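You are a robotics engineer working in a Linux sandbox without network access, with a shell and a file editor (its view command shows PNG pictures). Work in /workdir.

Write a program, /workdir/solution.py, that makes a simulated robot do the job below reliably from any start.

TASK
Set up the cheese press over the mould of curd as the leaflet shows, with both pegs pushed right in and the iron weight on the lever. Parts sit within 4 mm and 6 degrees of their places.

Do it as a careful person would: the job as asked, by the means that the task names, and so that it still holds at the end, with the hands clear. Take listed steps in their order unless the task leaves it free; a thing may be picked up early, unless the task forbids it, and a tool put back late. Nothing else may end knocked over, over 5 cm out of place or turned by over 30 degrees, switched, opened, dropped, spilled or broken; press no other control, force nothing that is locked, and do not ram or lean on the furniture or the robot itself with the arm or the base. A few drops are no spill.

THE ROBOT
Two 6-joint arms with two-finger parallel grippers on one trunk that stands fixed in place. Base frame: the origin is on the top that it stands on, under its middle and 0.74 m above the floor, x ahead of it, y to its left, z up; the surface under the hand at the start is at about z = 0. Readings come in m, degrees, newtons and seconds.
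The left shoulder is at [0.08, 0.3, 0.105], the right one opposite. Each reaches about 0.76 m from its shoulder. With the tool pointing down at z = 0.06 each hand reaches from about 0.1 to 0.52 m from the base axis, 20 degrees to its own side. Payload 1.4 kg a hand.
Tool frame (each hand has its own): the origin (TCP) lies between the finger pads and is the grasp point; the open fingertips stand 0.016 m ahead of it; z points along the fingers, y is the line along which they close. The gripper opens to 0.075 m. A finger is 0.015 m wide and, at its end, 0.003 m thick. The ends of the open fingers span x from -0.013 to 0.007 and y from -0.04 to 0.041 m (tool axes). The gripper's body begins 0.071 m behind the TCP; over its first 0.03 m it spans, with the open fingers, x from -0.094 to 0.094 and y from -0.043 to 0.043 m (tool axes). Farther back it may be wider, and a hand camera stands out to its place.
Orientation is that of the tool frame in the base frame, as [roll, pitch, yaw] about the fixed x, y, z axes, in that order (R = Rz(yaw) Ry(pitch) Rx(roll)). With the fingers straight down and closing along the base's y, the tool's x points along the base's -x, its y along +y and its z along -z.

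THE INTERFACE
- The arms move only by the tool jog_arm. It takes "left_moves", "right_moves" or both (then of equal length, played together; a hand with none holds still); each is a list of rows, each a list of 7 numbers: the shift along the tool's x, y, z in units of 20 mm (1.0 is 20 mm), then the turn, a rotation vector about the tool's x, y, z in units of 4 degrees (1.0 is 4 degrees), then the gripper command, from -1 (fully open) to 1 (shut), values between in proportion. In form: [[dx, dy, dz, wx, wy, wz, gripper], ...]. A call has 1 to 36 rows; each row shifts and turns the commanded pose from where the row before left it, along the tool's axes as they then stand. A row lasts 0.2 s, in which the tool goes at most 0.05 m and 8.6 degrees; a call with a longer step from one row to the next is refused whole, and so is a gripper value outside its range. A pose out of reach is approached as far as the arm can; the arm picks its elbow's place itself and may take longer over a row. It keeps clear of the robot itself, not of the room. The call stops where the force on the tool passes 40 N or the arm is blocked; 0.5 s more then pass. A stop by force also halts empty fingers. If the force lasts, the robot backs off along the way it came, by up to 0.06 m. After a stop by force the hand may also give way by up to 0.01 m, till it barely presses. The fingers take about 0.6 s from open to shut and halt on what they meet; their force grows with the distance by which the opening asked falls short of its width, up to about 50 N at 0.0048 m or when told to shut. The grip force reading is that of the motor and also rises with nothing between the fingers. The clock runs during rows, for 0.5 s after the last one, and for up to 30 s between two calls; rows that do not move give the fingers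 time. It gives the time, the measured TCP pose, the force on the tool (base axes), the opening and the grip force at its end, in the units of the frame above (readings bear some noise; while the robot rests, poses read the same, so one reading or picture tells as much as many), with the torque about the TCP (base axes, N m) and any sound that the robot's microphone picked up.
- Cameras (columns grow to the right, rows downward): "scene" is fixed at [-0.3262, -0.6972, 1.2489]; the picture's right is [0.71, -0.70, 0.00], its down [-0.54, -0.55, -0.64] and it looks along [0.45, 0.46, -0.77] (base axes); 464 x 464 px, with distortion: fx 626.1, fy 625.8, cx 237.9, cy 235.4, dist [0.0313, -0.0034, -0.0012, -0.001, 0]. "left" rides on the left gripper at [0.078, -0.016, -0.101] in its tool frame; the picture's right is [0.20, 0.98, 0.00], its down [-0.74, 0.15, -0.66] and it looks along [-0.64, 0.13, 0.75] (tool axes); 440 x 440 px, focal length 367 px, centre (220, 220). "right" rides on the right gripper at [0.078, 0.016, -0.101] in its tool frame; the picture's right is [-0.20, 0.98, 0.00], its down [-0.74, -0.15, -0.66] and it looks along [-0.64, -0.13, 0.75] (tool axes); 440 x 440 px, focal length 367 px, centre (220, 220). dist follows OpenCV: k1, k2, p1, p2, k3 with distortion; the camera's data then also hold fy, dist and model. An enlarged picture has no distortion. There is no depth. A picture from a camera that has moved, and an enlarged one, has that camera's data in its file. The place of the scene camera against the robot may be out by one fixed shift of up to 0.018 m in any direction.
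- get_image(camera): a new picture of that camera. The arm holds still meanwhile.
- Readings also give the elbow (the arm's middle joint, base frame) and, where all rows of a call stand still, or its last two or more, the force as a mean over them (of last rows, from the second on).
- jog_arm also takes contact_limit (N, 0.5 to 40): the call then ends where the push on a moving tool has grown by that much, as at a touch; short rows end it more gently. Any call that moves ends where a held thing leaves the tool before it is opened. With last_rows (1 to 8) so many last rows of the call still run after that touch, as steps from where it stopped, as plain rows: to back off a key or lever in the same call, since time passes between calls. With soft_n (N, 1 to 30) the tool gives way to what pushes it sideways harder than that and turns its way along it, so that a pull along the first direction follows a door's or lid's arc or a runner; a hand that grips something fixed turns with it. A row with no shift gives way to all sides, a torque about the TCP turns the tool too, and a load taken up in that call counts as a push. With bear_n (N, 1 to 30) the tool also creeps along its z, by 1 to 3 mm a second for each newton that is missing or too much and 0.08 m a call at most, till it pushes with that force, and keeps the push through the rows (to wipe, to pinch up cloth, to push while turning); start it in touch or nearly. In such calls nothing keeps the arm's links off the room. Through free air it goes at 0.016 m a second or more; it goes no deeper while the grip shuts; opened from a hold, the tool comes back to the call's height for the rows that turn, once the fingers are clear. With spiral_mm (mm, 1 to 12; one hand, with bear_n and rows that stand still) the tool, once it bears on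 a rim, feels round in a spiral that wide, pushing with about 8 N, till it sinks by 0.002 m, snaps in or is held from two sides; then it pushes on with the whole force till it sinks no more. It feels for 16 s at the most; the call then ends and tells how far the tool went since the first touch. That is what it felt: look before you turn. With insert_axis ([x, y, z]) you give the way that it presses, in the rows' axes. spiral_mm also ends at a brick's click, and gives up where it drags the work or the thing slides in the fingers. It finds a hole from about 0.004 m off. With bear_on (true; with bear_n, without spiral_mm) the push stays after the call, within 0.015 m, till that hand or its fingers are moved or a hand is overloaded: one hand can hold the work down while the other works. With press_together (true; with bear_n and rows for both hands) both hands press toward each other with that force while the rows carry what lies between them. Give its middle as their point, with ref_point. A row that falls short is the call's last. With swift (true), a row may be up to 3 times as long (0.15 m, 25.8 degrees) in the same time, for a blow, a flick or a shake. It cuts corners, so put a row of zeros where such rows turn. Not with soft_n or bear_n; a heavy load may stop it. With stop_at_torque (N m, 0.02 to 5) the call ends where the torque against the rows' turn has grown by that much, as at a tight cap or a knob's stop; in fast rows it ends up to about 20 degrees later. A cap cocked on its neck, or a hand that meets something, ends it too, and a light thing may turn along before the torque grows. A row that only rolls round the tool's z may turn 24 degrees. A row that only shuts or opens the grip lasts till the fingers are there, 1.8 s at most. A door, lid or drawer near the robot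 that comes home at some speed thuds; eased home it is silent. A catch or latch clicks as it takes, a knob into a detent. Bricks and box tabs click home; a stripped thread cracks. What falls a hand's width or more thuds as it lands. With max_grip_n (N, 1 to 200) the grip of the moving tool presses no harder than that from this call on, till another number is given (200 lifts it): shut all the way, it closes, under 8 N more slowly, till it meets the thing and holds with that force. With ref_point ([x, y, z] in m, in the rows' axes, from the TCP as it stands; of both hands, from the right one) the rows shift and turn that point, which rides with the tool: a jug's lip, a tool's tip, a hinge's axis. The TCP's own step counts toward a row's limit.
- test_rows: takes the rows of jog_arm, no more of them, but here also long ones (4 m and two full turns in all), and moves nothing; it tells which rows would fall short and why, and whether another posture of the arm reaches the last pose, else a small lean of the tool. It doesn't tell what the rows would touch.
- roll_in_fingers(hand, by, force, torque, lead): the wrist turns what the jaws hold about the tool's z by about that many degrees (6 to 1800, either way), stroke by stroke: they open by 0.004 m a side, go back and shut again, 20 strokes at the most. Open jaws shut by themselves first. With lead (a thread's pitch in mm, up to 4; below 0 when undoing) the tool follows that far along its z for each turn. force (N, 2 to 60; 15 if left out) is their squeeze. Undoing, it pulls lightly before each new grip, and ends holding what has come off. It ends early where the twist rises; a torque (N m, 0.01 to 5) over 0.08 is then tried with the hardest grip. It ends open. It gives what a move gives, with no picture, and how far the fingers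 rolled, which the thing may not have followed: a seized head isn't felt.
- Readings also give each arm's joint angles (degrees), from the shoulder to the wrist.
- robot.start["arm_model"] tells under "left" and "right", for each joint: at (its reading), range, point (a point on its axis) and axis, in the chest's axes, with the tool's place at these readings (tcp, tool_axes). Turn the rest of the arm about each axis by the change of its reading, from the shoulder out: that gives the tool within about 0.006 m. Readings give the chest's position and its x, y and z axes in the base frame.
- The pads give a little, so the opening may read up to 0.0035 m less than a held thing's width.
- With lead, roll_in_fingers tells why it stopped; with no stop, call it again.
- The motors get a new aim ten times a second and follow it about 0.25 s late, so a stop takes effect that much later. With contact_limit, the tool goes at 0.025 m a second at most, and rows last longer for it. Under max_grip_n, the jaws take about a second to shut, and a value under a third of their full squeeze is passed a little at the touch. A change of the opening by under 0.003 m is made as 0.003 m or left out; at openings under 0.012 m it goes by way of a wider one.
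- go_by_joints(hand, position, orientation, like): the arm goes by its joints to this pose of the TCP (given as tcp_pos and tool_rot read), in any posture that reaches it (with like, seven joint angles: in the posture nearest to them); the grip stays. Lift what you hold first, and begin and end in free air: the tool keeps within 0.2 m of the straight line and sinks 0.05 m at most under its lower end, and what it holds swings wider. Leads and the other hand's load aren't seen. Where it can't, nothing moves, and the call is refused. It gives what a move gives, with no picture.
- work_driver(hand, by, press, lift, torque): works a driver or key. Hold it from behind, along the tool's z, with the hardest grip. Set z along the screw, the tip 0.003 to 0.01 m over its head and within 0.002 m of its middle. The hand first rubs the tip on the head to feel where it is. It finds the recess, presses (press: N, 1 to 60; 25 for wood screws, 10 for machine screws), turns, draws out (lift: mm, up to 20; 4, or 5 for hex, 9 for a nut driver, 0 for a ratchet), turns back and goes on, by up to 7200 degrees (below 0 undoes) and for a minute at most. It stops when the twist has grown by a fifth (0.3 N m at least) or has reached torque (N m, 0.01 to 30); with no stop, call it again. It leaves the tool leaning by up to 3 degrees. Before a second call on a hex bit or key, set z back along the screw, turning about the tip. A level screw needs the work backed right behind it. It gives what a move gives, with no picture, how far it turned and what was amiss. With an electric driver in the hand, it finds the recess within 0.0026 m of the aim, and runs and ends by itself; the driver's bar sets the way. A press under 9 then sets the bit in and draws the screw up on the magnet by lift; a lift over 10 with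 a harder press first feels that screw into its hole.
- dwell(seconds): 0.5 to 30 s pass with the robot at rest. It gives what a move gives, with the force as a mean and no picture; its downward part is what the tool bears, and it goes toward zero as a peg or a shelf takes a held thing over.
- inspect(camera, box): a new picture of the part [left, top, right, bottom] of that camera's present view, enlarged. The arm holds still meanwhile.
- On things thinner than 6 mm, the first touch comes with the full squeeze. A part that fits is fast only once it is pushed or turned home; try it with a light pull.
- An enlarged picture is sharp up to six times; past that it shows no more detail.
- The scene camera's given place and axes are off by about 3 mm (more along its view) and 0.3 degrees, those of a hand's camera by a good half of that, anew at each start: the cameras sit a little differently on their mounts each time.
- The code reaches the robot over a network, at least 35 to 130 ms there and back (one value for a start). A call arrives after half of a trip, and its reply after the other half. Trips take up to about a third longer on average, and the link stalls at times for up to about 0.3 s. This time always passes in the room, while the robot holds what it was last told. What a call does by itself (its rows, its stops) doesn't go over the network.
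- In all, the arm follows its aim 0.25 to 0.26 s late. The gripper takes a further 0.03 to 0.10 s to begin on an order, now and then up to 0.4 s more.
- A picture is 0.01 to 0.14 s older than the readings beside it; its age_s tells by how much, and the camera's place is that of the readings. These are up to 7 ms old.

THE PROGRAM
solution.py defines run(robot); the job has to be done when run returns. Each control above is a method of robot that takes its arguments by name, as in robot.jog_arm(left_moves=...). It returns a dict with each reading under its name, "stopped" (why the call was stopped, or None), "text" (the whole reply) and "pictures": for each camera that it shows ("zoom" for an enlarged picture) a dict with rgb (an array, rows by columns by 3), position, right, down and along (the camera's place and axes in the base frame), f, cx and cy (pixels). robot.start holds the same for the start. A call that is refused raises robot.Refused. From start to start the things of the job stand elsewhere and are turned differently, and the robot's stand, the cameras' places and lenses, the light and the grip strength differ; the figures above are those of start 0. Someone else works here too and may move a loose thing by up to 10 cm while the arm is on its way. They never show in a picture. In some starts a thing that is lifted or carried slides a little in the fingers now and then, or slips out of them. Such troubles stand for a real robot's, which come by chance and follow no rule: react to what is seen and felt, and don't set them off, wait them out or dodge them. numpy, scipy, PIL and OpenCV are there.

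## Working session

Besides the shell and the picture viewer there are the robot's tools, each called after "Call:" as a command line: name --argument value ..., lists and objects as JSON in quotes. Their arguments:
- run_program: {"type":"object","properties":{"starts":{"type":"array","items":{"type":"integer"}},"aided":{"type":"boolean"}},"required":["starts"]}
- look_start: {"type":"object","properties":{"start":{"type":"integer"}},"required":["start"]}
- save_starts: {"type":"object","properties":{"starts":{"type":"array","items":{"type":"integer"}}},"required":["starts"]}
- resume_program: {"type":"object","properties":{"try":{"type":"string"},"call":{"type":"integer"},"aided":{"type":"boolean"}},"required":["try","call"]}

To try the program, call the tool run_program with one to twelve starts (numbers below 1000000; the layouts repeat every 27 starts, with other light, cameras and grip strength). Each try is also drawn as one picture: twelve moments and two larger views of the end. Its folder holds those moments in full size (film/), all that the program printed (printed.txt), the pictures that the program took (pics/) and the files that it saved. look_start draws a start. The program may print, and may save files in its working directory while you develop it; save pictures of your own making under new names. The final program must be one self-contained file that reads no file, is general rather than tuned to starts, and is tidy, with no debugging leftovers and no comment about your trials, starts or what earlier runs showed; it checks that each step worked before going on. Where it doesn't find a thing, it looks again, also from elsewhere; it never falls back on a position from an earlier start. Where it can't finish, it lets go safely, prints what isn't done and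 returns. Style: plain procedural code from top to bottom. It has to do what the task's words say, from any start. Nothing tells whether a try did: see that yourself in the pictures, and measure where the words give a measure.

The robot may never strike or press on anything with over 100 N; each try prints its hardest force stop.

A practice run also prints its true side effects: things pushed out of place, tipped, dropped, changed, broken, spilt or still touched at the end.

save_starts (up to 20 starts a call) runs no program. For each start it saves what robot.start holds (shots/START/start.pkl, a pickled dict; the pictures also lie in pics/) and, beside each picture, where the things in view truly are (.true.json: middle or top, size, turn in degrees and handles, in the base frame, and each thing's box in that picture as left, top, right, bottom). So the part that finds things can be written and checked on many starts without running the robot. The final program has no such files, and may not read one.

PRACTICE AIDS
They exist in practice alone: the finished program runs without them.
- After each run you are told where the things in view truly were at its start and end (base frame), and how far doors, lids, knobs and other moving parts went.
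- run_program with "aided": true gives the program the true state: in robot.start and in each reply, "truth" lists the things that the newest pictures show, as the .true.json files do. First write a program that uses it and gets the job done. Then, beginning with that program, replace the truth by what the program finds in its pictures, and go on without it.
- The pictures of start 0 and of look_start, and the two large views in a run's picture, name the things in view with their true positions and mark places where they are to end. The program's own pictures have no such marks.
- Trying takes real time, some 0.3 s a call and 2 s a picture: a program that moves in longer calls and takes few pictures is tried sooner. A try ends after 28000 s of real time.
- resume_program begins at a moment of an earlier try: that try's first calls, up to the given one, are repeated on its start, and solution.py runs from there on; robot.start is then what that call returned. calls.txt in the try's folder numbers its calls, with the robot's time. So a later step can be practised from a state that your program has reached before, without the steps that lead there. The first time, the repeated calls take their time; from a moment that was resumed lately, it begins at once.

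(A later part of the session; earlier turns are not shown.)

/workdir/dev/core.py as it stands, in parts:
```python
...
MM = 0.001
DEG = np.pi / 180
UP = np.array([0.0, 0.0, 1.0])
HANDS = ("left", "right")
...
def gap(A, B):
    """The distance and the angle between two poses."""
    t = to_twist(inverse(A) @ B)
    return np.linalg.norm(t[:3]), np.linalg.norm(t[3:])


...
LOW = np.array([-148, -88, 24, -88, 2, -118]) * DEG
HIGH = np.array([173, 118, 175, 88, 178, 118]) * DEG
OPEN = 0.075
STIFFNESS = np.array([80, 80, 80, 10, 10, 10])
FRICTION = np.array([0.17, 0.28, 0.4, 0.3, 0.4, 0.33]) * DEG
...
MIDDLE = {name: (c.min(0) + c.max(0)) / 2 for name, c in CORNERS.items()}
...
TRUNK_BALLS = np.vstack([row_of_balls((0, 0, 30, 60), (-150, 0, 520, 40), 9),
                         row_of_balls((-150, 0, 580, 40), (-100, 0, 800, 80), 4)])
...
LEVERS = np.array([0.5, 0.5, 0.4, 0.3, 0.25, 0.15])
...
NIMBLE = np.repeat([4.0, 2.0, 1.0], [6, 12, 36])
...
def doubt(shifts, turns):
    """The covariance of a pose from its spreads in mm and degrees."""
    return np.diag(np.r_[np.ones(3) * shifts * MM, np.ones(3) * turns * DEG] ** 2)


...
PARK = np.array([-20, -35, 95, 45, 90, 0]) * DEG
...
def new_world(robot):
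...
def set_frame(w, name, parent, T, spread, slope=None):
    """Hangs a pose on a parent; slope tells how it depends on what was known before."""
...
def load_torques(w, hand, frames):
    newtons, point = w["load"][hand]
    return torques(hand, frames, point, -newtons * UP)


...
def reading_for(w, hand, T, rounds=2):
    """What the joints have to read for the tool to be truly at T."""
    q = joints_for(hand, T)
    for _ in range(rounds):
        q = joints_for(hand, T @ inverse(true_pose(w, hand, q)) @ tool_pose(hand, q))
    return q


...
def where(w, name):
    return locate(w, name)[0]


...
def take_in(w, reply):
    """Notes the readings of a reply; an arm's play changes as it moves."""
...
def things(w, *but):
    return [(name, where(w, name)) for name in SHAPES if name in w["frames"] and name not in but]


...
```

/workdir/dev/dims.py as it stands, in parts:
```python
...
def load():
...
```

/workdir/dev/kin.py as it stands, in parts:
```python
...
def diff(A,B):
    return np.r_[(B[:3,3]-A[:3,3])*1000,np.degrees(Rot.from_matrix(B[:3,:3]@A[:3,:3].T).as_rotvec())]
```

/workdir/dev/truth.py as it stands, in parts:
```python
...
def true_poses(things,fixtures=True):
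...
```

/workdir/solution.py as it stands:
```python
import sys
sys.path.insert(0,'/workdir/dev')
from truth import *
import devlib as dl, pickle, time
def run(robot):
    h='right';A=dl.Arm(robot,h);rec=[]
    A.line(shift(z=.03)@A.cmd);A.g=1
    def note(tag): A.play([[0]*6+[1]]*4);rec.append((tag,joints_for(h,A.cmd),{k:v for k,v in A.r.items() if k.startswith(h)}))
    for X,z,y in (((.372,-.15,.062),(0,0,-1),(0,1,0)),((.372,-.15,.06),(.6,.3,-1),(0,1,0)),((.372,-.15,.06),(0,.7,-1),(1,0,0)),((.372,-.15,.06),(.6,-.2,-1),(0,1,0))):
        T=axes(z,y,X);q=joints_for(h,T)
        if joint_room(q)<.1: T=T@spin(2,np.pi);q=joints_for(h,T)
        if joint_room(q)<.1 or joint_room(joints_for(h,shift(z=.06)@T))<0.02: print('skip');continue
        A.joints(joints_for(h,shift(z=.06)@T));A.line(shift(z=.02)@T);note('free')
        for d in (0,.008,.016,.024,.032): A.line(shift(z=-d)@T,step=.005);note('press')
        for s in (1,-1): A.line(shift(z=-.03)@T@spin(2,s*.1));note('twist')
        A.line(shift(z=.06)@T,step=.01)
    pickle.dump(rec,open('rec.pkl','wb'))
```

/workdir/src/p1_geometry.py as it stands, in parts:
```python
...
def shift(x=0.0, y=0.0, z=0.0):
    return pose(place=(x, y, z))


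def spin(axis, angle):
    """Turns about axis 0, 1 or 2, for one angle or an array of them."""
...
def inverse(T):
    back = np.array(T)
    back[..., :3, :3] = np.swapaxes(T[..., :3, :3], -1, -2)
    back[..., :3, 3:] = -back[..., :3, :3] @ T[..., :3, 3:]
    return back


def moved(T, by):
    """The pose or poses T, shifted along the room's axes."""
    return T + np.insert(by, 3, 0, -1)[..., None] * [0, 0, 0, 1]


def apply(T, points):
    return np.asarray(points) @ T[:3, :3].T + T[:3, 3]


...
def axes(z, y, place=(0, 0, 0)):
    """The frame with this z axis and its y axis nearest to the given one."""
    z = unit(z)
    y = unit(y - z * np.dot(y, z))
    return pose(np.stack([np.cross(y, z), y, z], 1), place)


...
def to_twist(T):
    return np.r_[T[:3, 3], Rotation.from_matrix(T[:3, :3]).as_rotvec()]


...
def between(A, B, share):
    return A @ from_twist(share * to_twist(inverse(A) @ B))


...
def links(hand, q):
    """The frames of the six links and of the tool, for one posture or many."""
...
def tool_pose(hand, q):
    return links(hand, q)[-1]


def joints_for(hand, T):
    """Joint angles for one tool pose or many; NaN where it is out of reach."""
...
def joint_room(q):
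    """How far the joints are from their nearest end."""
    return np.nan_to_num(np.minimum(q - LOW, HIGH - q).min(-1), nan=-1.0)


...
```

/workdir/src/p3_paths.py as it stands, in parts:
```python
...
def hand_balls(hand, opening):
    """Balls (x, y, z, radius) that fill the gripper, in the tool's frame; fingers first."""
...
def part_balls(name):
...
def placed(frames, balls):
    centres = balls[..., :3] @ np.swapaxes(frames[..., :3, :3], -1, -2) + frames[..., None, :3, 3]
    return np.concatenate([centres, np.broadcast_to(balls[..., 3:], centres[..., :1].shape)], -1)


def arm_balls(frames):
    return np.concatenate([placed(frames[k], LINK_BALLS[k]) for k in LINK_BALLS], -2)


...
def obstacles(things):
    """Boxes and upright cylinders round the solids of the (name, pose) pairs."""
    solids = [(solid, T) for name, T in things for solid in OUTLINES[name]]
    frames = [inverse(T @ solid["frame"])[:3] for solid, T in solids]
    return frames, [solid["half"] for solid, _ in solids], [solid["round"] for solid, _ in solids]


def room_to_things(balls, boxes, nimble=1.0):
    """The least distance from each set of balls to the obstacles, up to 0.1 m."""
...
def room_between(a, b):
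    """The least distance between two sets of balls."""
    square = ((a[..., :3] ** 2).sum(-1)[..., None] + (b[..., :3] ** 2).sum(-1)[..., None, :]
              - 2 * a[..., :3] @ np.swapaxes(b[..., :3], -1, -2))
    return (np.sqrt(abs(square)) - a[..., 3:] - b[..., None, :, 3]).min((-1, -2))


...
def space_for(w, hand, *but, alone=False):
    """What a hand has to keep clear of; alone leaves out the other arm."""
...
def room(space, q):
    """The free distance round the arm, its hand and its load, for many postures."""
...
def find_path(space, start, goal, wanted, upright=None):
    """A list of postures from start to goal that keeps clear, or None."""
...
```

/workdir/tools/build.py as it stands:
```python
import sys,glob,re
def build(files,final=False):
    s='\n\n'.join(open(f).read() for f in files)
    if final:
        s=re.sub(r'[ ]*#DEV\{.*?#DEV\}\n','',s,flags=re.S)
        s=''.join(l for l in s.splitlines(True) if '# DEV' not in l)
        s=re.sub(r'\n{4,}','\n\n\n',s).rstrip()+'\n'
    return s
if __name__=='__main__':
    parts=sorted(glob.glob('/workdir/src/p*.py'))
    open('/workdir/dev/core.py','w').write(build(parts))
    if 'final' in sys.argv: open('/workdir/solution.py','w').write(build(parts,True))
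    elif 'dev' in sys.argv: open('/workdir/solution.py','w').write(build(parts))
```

```bash
cd /workdir; cat > src/p6_motion.py <<'E'
# ---------------------------------------------------------------- moving
#
# The joints are springs with friction: the aim sent to them differs from the posture
# wanted by the sag under the load and by the friction's band.

def aim_for(w, hand, q):
    return q - load_torques(w, hand, links(hand, q)) / STIFFNESS + w["bias"][hand]


def rows_for(w, hand, aims, split=True):
    """The rows of jog_arm that lead through these aims."""
    grip = 1.0 if w["held"][hand] else float(1 - 2 * w["opening"][hand] / OPEN)
    rows, last = [], w["aim"][hand]
    for aim in np.clip(aims, LOW - DEG, HIGH + DEG):
        far, turn = gap(tool_pose(hand, last), tool_pose(hand, aim))
        count = int(max(far / 0.042, turn / (7.5 * DEG)) * split) + 1
        T = tool_pose(hand, np.linspace(last, aim, count + 1))
        for step in inverse(T[:-1]) @ T[1:]:
            rows.append((to_twist(step) / np.repeat([0.02, 4 * DEG], 3)).tolist() + [grip])
        last = aim
    return rows, last


def send(w, hand, aims):
    """Plays the aims, one a row; False if the robot stopped on the way."""
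    rows, last = rows_for(w, hand, aims)
    for k in range(0, len(rows), 36):
        reply = take_in(w, w["robot"].jog_arm(**{hand + "_moves": rows[k:k + 36]}))
        if reply["stopped"]:
            note(w, "STOPPED", reply["stopped"])  # DEV
            lose_aim(w, hand)
            return False
    w["aim"][hand] = last
    return True


def lose_aim(w, hand):
    """After a stop the robot aims at where it is."""
    w["bias"][hand] = np.zeros(6)
    w["aim"][hand] = aim_for(w, hand, w["q"][hand])


def eased(length, speed):
    t = np.linspace(0, 1, int(length / speed / 0.2) + 3)[1:]
    return t * t * (3 - 2 * t)


def travel(w, hand, goal, upright=None):
    """Takes the arm through free air to a posture; False if there is no way."""
    for wanted in (0.035, 0.022, 0.022, 0.012):
        path = find_path(space_for(w, hand), w["q"][hand], goal, wanted, upright)
        note(w, "path", hand, wanted, path and len(path))  # DEV
        if path is None:
            continue
        speed = (0.14 if w["held"][hand] else 0.22) * (1 if wanted > 0.03 else 0.6)
        q = np.vstack([a + eased(np.linalg.norm((b - a) * LEVERS), speed)[:, None] * (b - a)
                       for a, b in zip(path, path[1:])])
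        aims = aim_for(w, hand, q)
        trial = rows_for(w, hand, aims[::-(len(aims) // 36 + 1)][::-1], split=False)[0]
        if would_fall_short(w, hand, trial):
            continue
        if not send(w, hand, aims + FRICTION * np.tanh((goal - path[-2]) / DEG)):
            return False
        miss = goal - w["q"][hand]
        note(w, "arrived", hand, miss / DEG)  # DEV
        if np.linalg.norm(miss * LEVERS) < 0.03:
            w["bias"][hand] = w["bias"][hand] + 0.5 * miss
            return True
        lose_aim(w, hand)
    return False


def would_fall_short(w, hand, rows):
    try:
        reply = w["robot"].test_rows(**{hand + "_moves": rows})
    except w["robot"].Refused:
        return False
    if hand + " hand would fall short" in reply:  # DEV
        note(w, "SHORT", reply["text"])  # DEV
    return hand + " hand would fall short" in reply


def glide(w, hand, T, speed=0.04):
    """Moves the tool straight to T; the friction is met as each joint sets off."""
    start = where(w, hand)
    far, turn = gap(start, T)
    shares = eased(max(far, 0.2 * turn), speed)
    q = reading_for(w, hand, np.array([between(start, T, s) for s in shares]))
    if np.isnan(q).any() or abs(np.diff(q, axis=0, prepend=w["q"][hand][None])).max() > 0.3:
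        note(w, "GLIDE out of reach")  # DEV
        return False
    lag = w["aim"][hand] - aim_for(w, hand, w["q"][hand])
    low, high = np.minimum(lag, -FRICTION), np.maximum(lag, FRICTION)
    aims = []
    for posture, step in zip(q, np.diff(q, axis=0, prepend=w["q"][hand][None])):
        lag = np.clip(lag + 3 * step, low, high)
        aims.append(aim_for(w, hand, posture) + lag)
    return send(w, hand, aims)


def nudge(w, hand, T, enough=0.0008, tries=3):
    """Adds what is missing to the aim till the tool is at T."""
    for _ in range(tries):
        far, turn = gap(where(w, hand), T)
        miss = reading_for(w, hand, T) - w["q"][hand]
        if max(far, 0.12 * turn) < enough or not abs(miss).max() < 0.2:
            break
        send(w, hand, [w["aim"][hand] + miss])


def relax(w, hand):
    """Takes all push off the arm where it stands."""
    send(w, hand, np.linspace(w["aim"][hand], aim_for(w, hand, w["q"][hand]), 4)[1:])


def work_fingers(w, hand, rows=4):
    return send(w, hand, [w["aim"][hand]] * rows)


def park(w, hand):
    return abs(w["q"][hand] - PARK).max() < 0.05 or travel(w, hand, PARK)
E
cat > src/p7_grasps.py <<'E'
# ---------------------------------------------------------------- choosing grasps

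NEWTONS = {"dish": 1.0, "mould": 2.5, "follower": 0.5, "drilled post": 1.2, "plain post": 1.2,
           "long peg": 0.3, "rail": 0.8, "ram": 0.2, "lever": 0.7, "short peg": 0.2, "weight": 4.5}
ROUND = ("dish", "mould", "follower", "weight", "long peg", "short peg")
UPRIGHT = ("dish", "mould", "follower", "weight")
BACKS = np.array([(np.sin(a), 0, -np.cos(a)) for a in np.array([0, 35, -35, 70, -70]) * DEG]) * 0.07


def symmetries(name):
    count = 24 if name in ROUND else {"ram": 4, "lever": 1}.get(name, 2)
    turns = spin(2, np.arange(count) * 2 * np.pi / count)
    if name in ("rail", "ram"):
        return np.vstack([turns, turns @ shift(z=2 * MIDDLE[name][2]) @ spin(0, np.pi)])
    return turns


def pinch_places(name):
    """Rows of (point, closing axis, width, how far ahead of the TCP, merit), in mm."""
    if name in ("dish", "mould"):
        return [((0, 50.2, 12), 1, 4, 9, 1)] if name == "dish" else [((0, 39.6, 62), 1, 5, 7, 1)]
    if name == "follower":
        return [((0, 0, 27), 1, 29.4, 7, 1)]
    if name == "weight":
        return [((0, 0, 17), 1, 50, 3, 1), ((0, 0, 22), 1, 50, 3, 0.9)]
    if name == "ram":
        return [((0, 0, 70), 1, 18, 3, 1), ((0, 0, 43), 1, 18, 7, 0.8)]
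    if "peg" in name:
        shaft = [((0, 0, z), 1, 8, 8, 0.4) for z in ((25, 55) if name == "long peg" else (22,))]
        return [((0, 0, -13), 1, 17.8, ahead, merit) for ahead, merit in ((3, 1), (8, 0.8))] + shaft
    if "post" in name:
        body = [(z, (29.3, 35.5), merit) for z, merit in ((60, 0.7), (95, 1), (130, 1))]
        neck = [(z, (23.7, 29.8), merit) for z, merit in ((172, 0.9), (195, 0.8))]
        return [((0, 0, z), axis, widths[axis], 4, merit)
                for z, widths, merit in body + neck for axis in (0, 1)]
    if name == "rail":
        return ([((x, 0, 8), 1, 48, 11, merit) for x, merit in ((0, 1), (25, 0.9), (50, 0.7), (88, 0.4))]
                + [((x, y, 7.9), 2, 15.7, 0, merit) for x, y, merit in ((36, 0, 0.9), (36, 12, 0.8))])
    return [((x, 0, 22.2), axis, (0, 12, 21.7)[axis], 6, 1 - abs(x - 15) / 200)
            for x in (-95, -60, -25, 0, 25, 55, 85) for axis in (1, 2)]


def grasp_table(name):
    """The tool poses in the thing's frame that pinch it and touch it nowhere else."""
    rows = []
    for point, axis, width, ahead, merit in pinch_places(name):
        closing, across = np.eye(3)[axis], np.eye(3)[(axis + 1) % 3]
        for angle, sign in itertools.product(np.arange(36) * 10 * DEG, (1, -1)):
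            if sign < 0 and name not in ("dish", "mould", "lever", "rail"):
                continue
            G = axes(spin(axis, angle)[:3, :3] @ across, sign * closing, np.array(point) * MM)
            rows.append((G @ shift(3 * MM, 0, -ahead * MM), width * MM, merit))
    G, width, merit = (np.array(column) for column in zip(*rows))
    opening = np.minimum(width + (0.036 if "post" in name else 0.024), OPEN)
    boxes = obstacles([(name, np.eye(4))])

    def clearance(T, gaps):
        return room_to_things(placed(T, np.array([hand_balls("left", g) for g in gaps])), boxes, NIMBLE)

    good = clearance(G, opening) > 0.006
    if name not in ("dish", "mould"):
        good &= clearance(G, width + 0.008) > 0
    backs = np.array([np.min([clearance(G @ shift(*share * back), opening)
                              for share in (0.2, 0.4, 0.6, 0.8, 1)], 0) > 0.006 for back in BACKS]).T
    good &= backs.any(1)
    return {"G": G[good], "width": width[good], "opening": opening[good], "merit": merit[good],
            "backs": backs[good]}


GRASPS = {name: grasp_table(name) for name in NEWTONS}


def reach_score(w, hand, tools):
    """1 where the joints are well within their range, 0 or less where they are not."""
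    return np.minimum((joint_room(reading_for(w, hand, tools, 1)) - DEG) / (10 * DEG), 1)


def rate(w, hand, name, tools, rows, lift):
    """Scores grasps that have to move by lift, and finds each one's way to come and go."""
    table = GRASPS[name]
    space = dict(space_for(w, hand, name, alone=True), nimble=NIMBLE)
    balls = np.array([hand_balls(hand, opening) for opening in table["opening"]])[rows]

    def lowest(score, stations):
        for T in stations:
            score = np.minimum(score, reach_score(w, hand, T))
        for T in stations:
            live = np.flatnonzero(score > 0)
            if len(live):
                free = room(dict(space, balls=balls[live]), reading_for(w, hand, T[live], 1))
                score[live] = np.minimum(score[live], (free - 0.003) / 0.015)
        return score

    score = lowest(np.ones(len(tools)), [moved(tools, share * lift) for share in (0, 0.5, 1)])
    live = score > 0
    ways = np.full((len(BACKS), len(tools)), -1.0)
    for k, back in enumerate(BACKS):
        wanted = live & table["backs"][rows, k] & (ways.max(0) < score - 0.15)
        if wanted.any():
            ways[k] = lowest(np.where(wanted, score, -1), [tools @ shift(*back / 2), tools @ shift(*back)])
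            ways[k] *= 1 - 0.08 * k
    return ways.max(0), ways.argmax(0)


def ratings(w, hand, name, T, lift, held=None):
    """For each grasp, or the one held: the best score, its symmetry and its way back."""
    S = symmetries(name)
    G, rows = (GRASPS[name]["G"], np.arange(len(GRASPS[name]["G"]))) if held is None else held
    tools = (T @ S[:, None] @ G).reshape(-1, 4, 4)
    score, back = (a.reshape(len(S), -1) for a in rate(w, hand, name, tools, np.tile(rows, len(S)), lift))
    comfort = -abs(np.nan_to_num(joints_for(hand, tools), nan=9) - PARK)[:, 4:].sum(1).reshape(len(S), -1)
    best = (score + 0.05 * comfort).argmax(0)
    each = np.arange(len(rows))
    return {"score": score[best, each], "turn": S[best], "back": back[best, each], "G": G, "row": rows}


def strain(name, T, G):
    """The twist of a thing's weight about the line of the pads, as a share of what they bear."""
    tools = T @ G
    lever = (T[..., :3, :] @ np.r_[MIDDLE[name], 1]) - tools[..., :3, 3]
    return NEWTONS[name] * abs((np.cross(lever, UP) * tools[..., :3, 1]).sum(-1)) / 0.15


def stations_for(w, name, in_air):
    """Poses at which a thing can change hands or grasps."""
    rng = w["rng"]
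    if in_air:
        T = np.tile(np.eye(4), (900, 1, 1))
        T[:, :3, :3] = Rotation.random(len(T), random_state=rng).as_matrix()
        T = moved(T @ shift(*-MIDDLE[name]), rng.uniform((0.22, -0.22, 0.14), (0.55, 0.22, 0.4), (len(T), 3)))
    else:
        rest = w["resting"].get(name, np.eye(4))
        T = spin(2, rng.uniform(0, 2 * np.pi, 900)) @ moved(rest, -apply(rest, MIDDLE[name]) * [1, 1, 0])
        T = moved(T, rng.uniform((0.1, -0.45, 0), (0.58, 0.45, 0), (len(T), 3)))
    balls = placed(T, part_balls(name))
    free = np.minimum(room_to_things(balls, obstacles(things(w, name))),
                      room_between(balls, np.vstack([TRUNK_BALLS, *map(stand_balls, HANDS)])))
    if in_air:
        free = np.minimum(free, (balls[..., 2] - balls[..., 3]).min(1)) - 0.025
    T = T[free > 0.025]
    if name == "weight":
        steps = [where(w, below) @ shift(*at) for below, at in
                 (("base", (0.11, 0, 0.046)), ("peg block", (0, 0, 0.0443))) if below in w["frames"]]
        T = np.vstack([T] + [step @ symmetries(name) for step in steps])
    return T


def shortlist(rating, merit, count, rng):
    value = rating["score"] * merit[rating["row"]]
    order = np.argsort(-value * rng.uniform(0.4, 1, len(value)))[:count]
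    return order[value[order] > 0], value[order][value[order] > 0]


def best_station(w, name, giver, first, taker, last, in_air):
    """The best pose and pair of grasps for passing a thing on, or None."""
    table, rng, S = GRASPS[name], w["rng"], symmetries(name)
    one, value_one = shortlist(first, table["merit"], 12, rng)
    two, value_two = shortlist(last, table["merit"], 24, rng)
    stations = stations_for(w, name, in_air)
    if not len(one) or not len(two) or not len(stations):
        return None
    i, j = np.divmod(rng.permutation(len(two) * len(S))[:110], len(S))
    G1, G2 = first["G"][one], S[j] @ last["G"][two[i]]
    rows1, rows2 = first["row"][one], last["row"][two[i]]
    values = [np.minimum(reach_score(w, hand, stations[:, None] @ G), 1) * value
              * np.clip(1.2 - strain(name, stations[:, None], G), 0, 1)
              for hand, G, value in ((giver, G1, value_one), (taker, G2, value_two[i]))]
    total = np.minimum(values[0][:, :, None], values[1][:, None])
    if in_air:
        a, b = (placed(G, np.array([hand_balls(hand, o) for o in table["opening"][rows]]))
                for hand, G, rows in ((giver, G1, rows1), (taker, G2, rows2)))
        total = total * np.clip(room_between(a[:, None], b) / 0.02 - 0.2, 0, 1)
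    total = (total * rng.uniform(0.8, 1, total.shape)).reshape(len(stations), -1)
    k = np.argsort(-total.max(1))[:60]
    a, b = np.divmod(total[k].argmax(1), len(G2))
    value, T, lift = total[k].max(1), stations[k], UP * (0 if in_air else 0.03)
    tools = T @ G1[a], T @ G2[b]
    (score1, back1), (score2, back2) = (rate(w, hand, name, tool, rows, lift) for hand, tool, rows
                                        in zip((giver, taker), tools, (rows1[a], rows2[b])))
    value = np.minimum.reduce([value, score1, score2])
    for n in np.flatnonzero((value > 0) & in_air):
        bodies = []
        for hand, tool, back, row in ((giver, tools[0][n], back1[n], rows1[a[n]]),
                                      (taker, tools[1][n], back2[n], rows2[b[n]])):
            way = np.array([tool @ shift(*share * BACKS[back]) for share in (0, 0.3, 0.6, 1)])
            arm = arm_balls(links(hand, reading_for(w, hand, way, 1)))
            bodies.append(np.concatenate([arm, placed(way, hand_balls(hand, table["opening"][row]))], 1))
        free = np.minimum(room_between(bodies[0][0], bodies[1]), room_between(bodies[0], bodies[1][0]))
        value[n] = min(value[n], free.min() / 0.02 - 0.2)
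    n = np.nan_to_num(value, nan=-1).argmax()
    if not value[n] > 0:
        return None
    return {"value": value[n], "first": one[a[n]], "station": T[n], "in air": in_air, "back": back1[n],
            "next": {"hand": taker, "G": G2[b[n]], "row": rows2[b[n]], "back": back2[n]}}


def plan_route(w, name, start_lift, seat, seat_lift, hands=HANDS):
    """How a thing gets to its seat: in one grasp, or by way of a station. None if it can't."""
    holder = w["frames"][name][0]
    merit = GRASPS[name]["merit"]
    if holder in HANDS:
        held = inverse(w["frames"][name][1])[None], np.array([w["grasp"][holder]["row"]])
        firsts = {holder: {"score": np.ones(1), "G": held[0], "row": held[1]}}
        lasts = {holder: ratings(w, holder, name, seat, seat_lift, held)} if holder in hands else {}
    else:
        firsts = {hand: ratings(w, hand, name, where(w, name), start_lift)
                  for hand in HANDS if not w["held"][hand]}
        lasts = {hand: ratings(w, hand, name, seat, seat_lift) for hand in firsts if hand in hands}
    routes = []
    for hand, last in lasts.items():
        scores = np.maximum([firsts[hand]["score"], last["score"]], 0)
        value = (0.8 * scores.min(0) + 0.2 * scores.prod(0)) * merit[last["row"]]
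        k = (value * w["rng"].uniform(0.97, 1, len(value))).argmax()
        routes.append({"value": value[k] * (4 if holder in HANDS else 2), "hand": hand, "first": k,
                       "station": None, "turn": last["turn"][k], "back": last["back"][k]})
    if max([route["value"] for route in routes], default=0) < 0.6:
        takers = [hand for hand in hands if w["held"][hand] in (None, name)]
        if holder in HANDS:
            lasts = {hand: ratings(w, hand, name, seat, seat_lift) for hand in takers}
        for giver, taker, in_air in itertools.product(firsts, takers, (False, True)):
            if (giver != taker and name not in UPRIGHT) if in_air else name in w["resting"]:
                route = best_station(w, name, giver, firsts[giver], taker, lasts[taker], in_air)
                routes += [dict(route, hand=giver)] if route else []
    route = max(routes, key=lambda route: route["value"], default=None)
    if route is None or route["value"] <= 0:
        return None
    if holder not in HANDS:
        first, k = firsts[route["hand"]], route["first"]
        route["pick"] = {"hand": route["hand"], "G": first["turn"][k] @ first["G"][k],
                         "row": first["row"][k], "back": first["back"][k]}
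    return route
E
cat > src/p8_job.py <<'E'
# ---------------------------------------------------------------- the steps of the leaflet

def peg_seat(x, y, z):
    return shift(x * MM, y * MM, z * MM) @ spin(0, -np.pi / 2)


# For each part: the part it sits on, its seat in that one's frame, and how far it goes in.
SEATS = {"dish": ("base", shift(-0.055, 0, 0.046), 0.007),
         "mould": ("base", shift(-0.055, 0, 0.05), 0.014),
         "follower": ("mould", shift(z=0.048), 0.024),
         "drilled post": ("base", shift(-0.13, 0, 0.0163), 0.03),
         "plain post": ("base", shift(0.02, 0, 0.0163), 0.03),
         "long peg": ("base", peg_seat(-130, -56, 31), 0.081),
         "rail": ("base", shift(-0.055, 0, 0.1647), 0.09),
         "ram": ("rail", shift(z=-0.0287), 0.0444),
         "lever": ("drilled post", shift(0.1322, 0, 0.2007), 0.026),
         "short peg": ("drilled post", peg_seat(0, -14.9, 223.2), 0.039),
         "weight": ("lever", shift(0.139, 0, 0.036), 0.027)}
POSTS = ("drilled post", "plain post")


def way_in(name):
    return UP if "peg" in name else -UP


def seat_of(w, name):
    """Where a part belongs, in the room; the rail and the lever go by the posts' tops."""
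    anchor, T, _ = SEATS[name]
    if name not in ("rail", "lever"):
        return where(w, anchor) @ T
    base = where(w, "base")
    a, b = (apply(inverse(base) @ where(w, post), (0, 0, 0.2232)) for post in POSTS)
    heading = spin(2, np.arctan2(b[1] - a[1], b[0] - a[0]))
    if name == "rail":
        return base @ shift(*(a + b)[:2] / 2, T[2, 3]) @ heading
    return base @ shift(*a) @ heading @ shift(0.1322, 0, -0.0225)


def seat_lift(w, name):
    return -seat_of(w, name)[:3, :3] @ way_in(name) * (SEATS[name][2] + 0.012)


def start_lift(w, name):
    """The shift that frees a part from where it lies."""
    T = where(w, name)
    if "peg" in name and T[2, 3] > 0.02:
        return -T[:3, 2] * (SEATS[name][2] + 0.008)
    return UP * (0.042 if name == "ram" else 0.03)
E
cat > src/p9_dev.py <<'E'
#DEV{
def dev_fit(w, view, name, fit):
    if w.get("dev_fit"):
        w["dev_fit"](w, view, name, fit)


def note(w, *words):
    if w.get("note"):
        w["note"](w, *words)
#DEV}
E
python3 tools/build.py; cat > dev/layouts.py <<'E'
import sys;sys.path.insert(0,'/workdir/dev')
from truth import *
import pickle,time,json,glob
np.set_printoptions(precision=1,suppress=True,linewidth=160)
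def layout(s):
    T={}
    for k in (s,s+27):
      for f in glob.glob(f'/workdir/shots/{k}/pics/*.true.json'):
        j=json.load(open(f))
        for t in (j if isinstance(j,list) else j['things']): T[t['name']]=t
    P=true_poses(list(T.values()))
    c=P['peg block'][:3,3]-[-.111,.12,0]
    P.setdefault('ram',shift(c[0],c[1],.004))
    P.setdefault('long peg',P['peg block']@shift(-.03,-.0448,.03)@spin(0,-np.pi/2))
    P.setdefault('short peg',P['peg block']@shift(.03,-.0448,.03)@spin(0,-np.pi/2))
    return P
def world(s):
    st=pickle.load(open(f'/workdir/shots/{s}/start.pkl','rb'));w=new_world(type('R',(),{'start':st}))
    for n,T in layout(s%27).items():
        set_frame(w,n,'room',T,doubt(1,.3))
        if n in UPRIGHT+('rail',): w['resting'][n]=T
    for h in HANDS: w['q'][h]=PARK
    return w
E
cat > /tmp/c2.py <<'E'
import sys;sys.path.insert(0,'/workdir/dev')
from layouts import *
print({n:len(g['G']) for n,g in GRASPS.items()})
for s in map(int,sys.argv[1:]):
    w=world(s);o=[];t=time.time()
    for n in SEATS:
        if n in w['frames']:
            r=plan_route(w,n,start_lift(w,n),seat_of(w,n),seat_lift(w,n))
            if r is None: o.append(n[:5]+':NONE')
            else:
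                z=(where(w,n)@r['pick']['G'])[2,2]
                o.append('%s:%s%s %.1f'%(n[:3],r['hand'][0].upper(),'' if r['station'] is None else ('~' if r['in air'] else '_' if r['station'][2,3]<.03 else '^')+r['next']['hand'][0].upper(),r['value']/(2 if r['station'] is None else 1)))
        set_frame(w,n,'room',seat_of(w,n),doubt(1,.3))
    print(s,' '.join(o),'%.0fs'%(time.time()-t),flush=True)
E
export OMP_NUM_THREADS=1 OPENBLAS_NUM_THREADS=1; time python3 /tmp/c2.py 18 14 22
```

```text
{'dish': 4, 'mould': 10, 'follower': 14, 'drilled post': 173, 'plain post': 173, 'long peg': 114, 'rail': 239, 'ram': 65, 'lever': 418, 'short peg': 99, 'weight': 72}
18 dis:R 1.0 mou:L 1.0 fol:R 1.0 dri:R 0.9 pla:R 1.0 long :NONE rai:R~L 0.7 ram:R 1.0 lev:R~L 0.7 sho:R 0.8 weigh:NONE 8s
14 dis:R 1.0 mou:L 1.0 fol:R 1.0 dri:L 1.0 pla:R 0.9 lon:R 0.8 rai:R~L 0.6 ram:R 1.0 lev:L~R 0.5 sho:R 0.8 wei:R 0.9 6s
22 dis:L 1.0 mou:L 1.0 fol:L 1.0 dri:R~L 0.7 pla:L 0.9 lon:L 0.4 rai:L~R 0.6 ram:L 1.0 lev:L~R 0.6 sho:L 0.8 wei:L 0.9 6s
real	0m23.522s
user	0m22.613s
sys	0m0.662s
```

```bash
cd /workdir && wc -l src/*.py && ls dev tools runs
```

```text
  227 src/p1_geometry.py
   65 src/p2_shapes.py
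  198 src/p3_paths.py
  235 src/p4_fitting.py
  264 src/p5_belief.py
  121 src/p6_motion.py
  231 src/p7_grasps.py
   48 src/p8_job.py
   10 src/p9_dev.py
 1399 total
dev:
__pycache__
armcal.pkl
core.py
d.pkl
d2.pkl
devlib.py
dims.py
kin.py
layouts.py
shapes_param.py
survey_solution.py
truth.py

runs:
002_start1
004_start10
005_start9
006_start15
006_start21
006_start7
006_start9
007_start9
008_start18
008_start22
008_start45
009_start18
010_start18
011_start18
012_start18

tools:
build.py
montage.py
```

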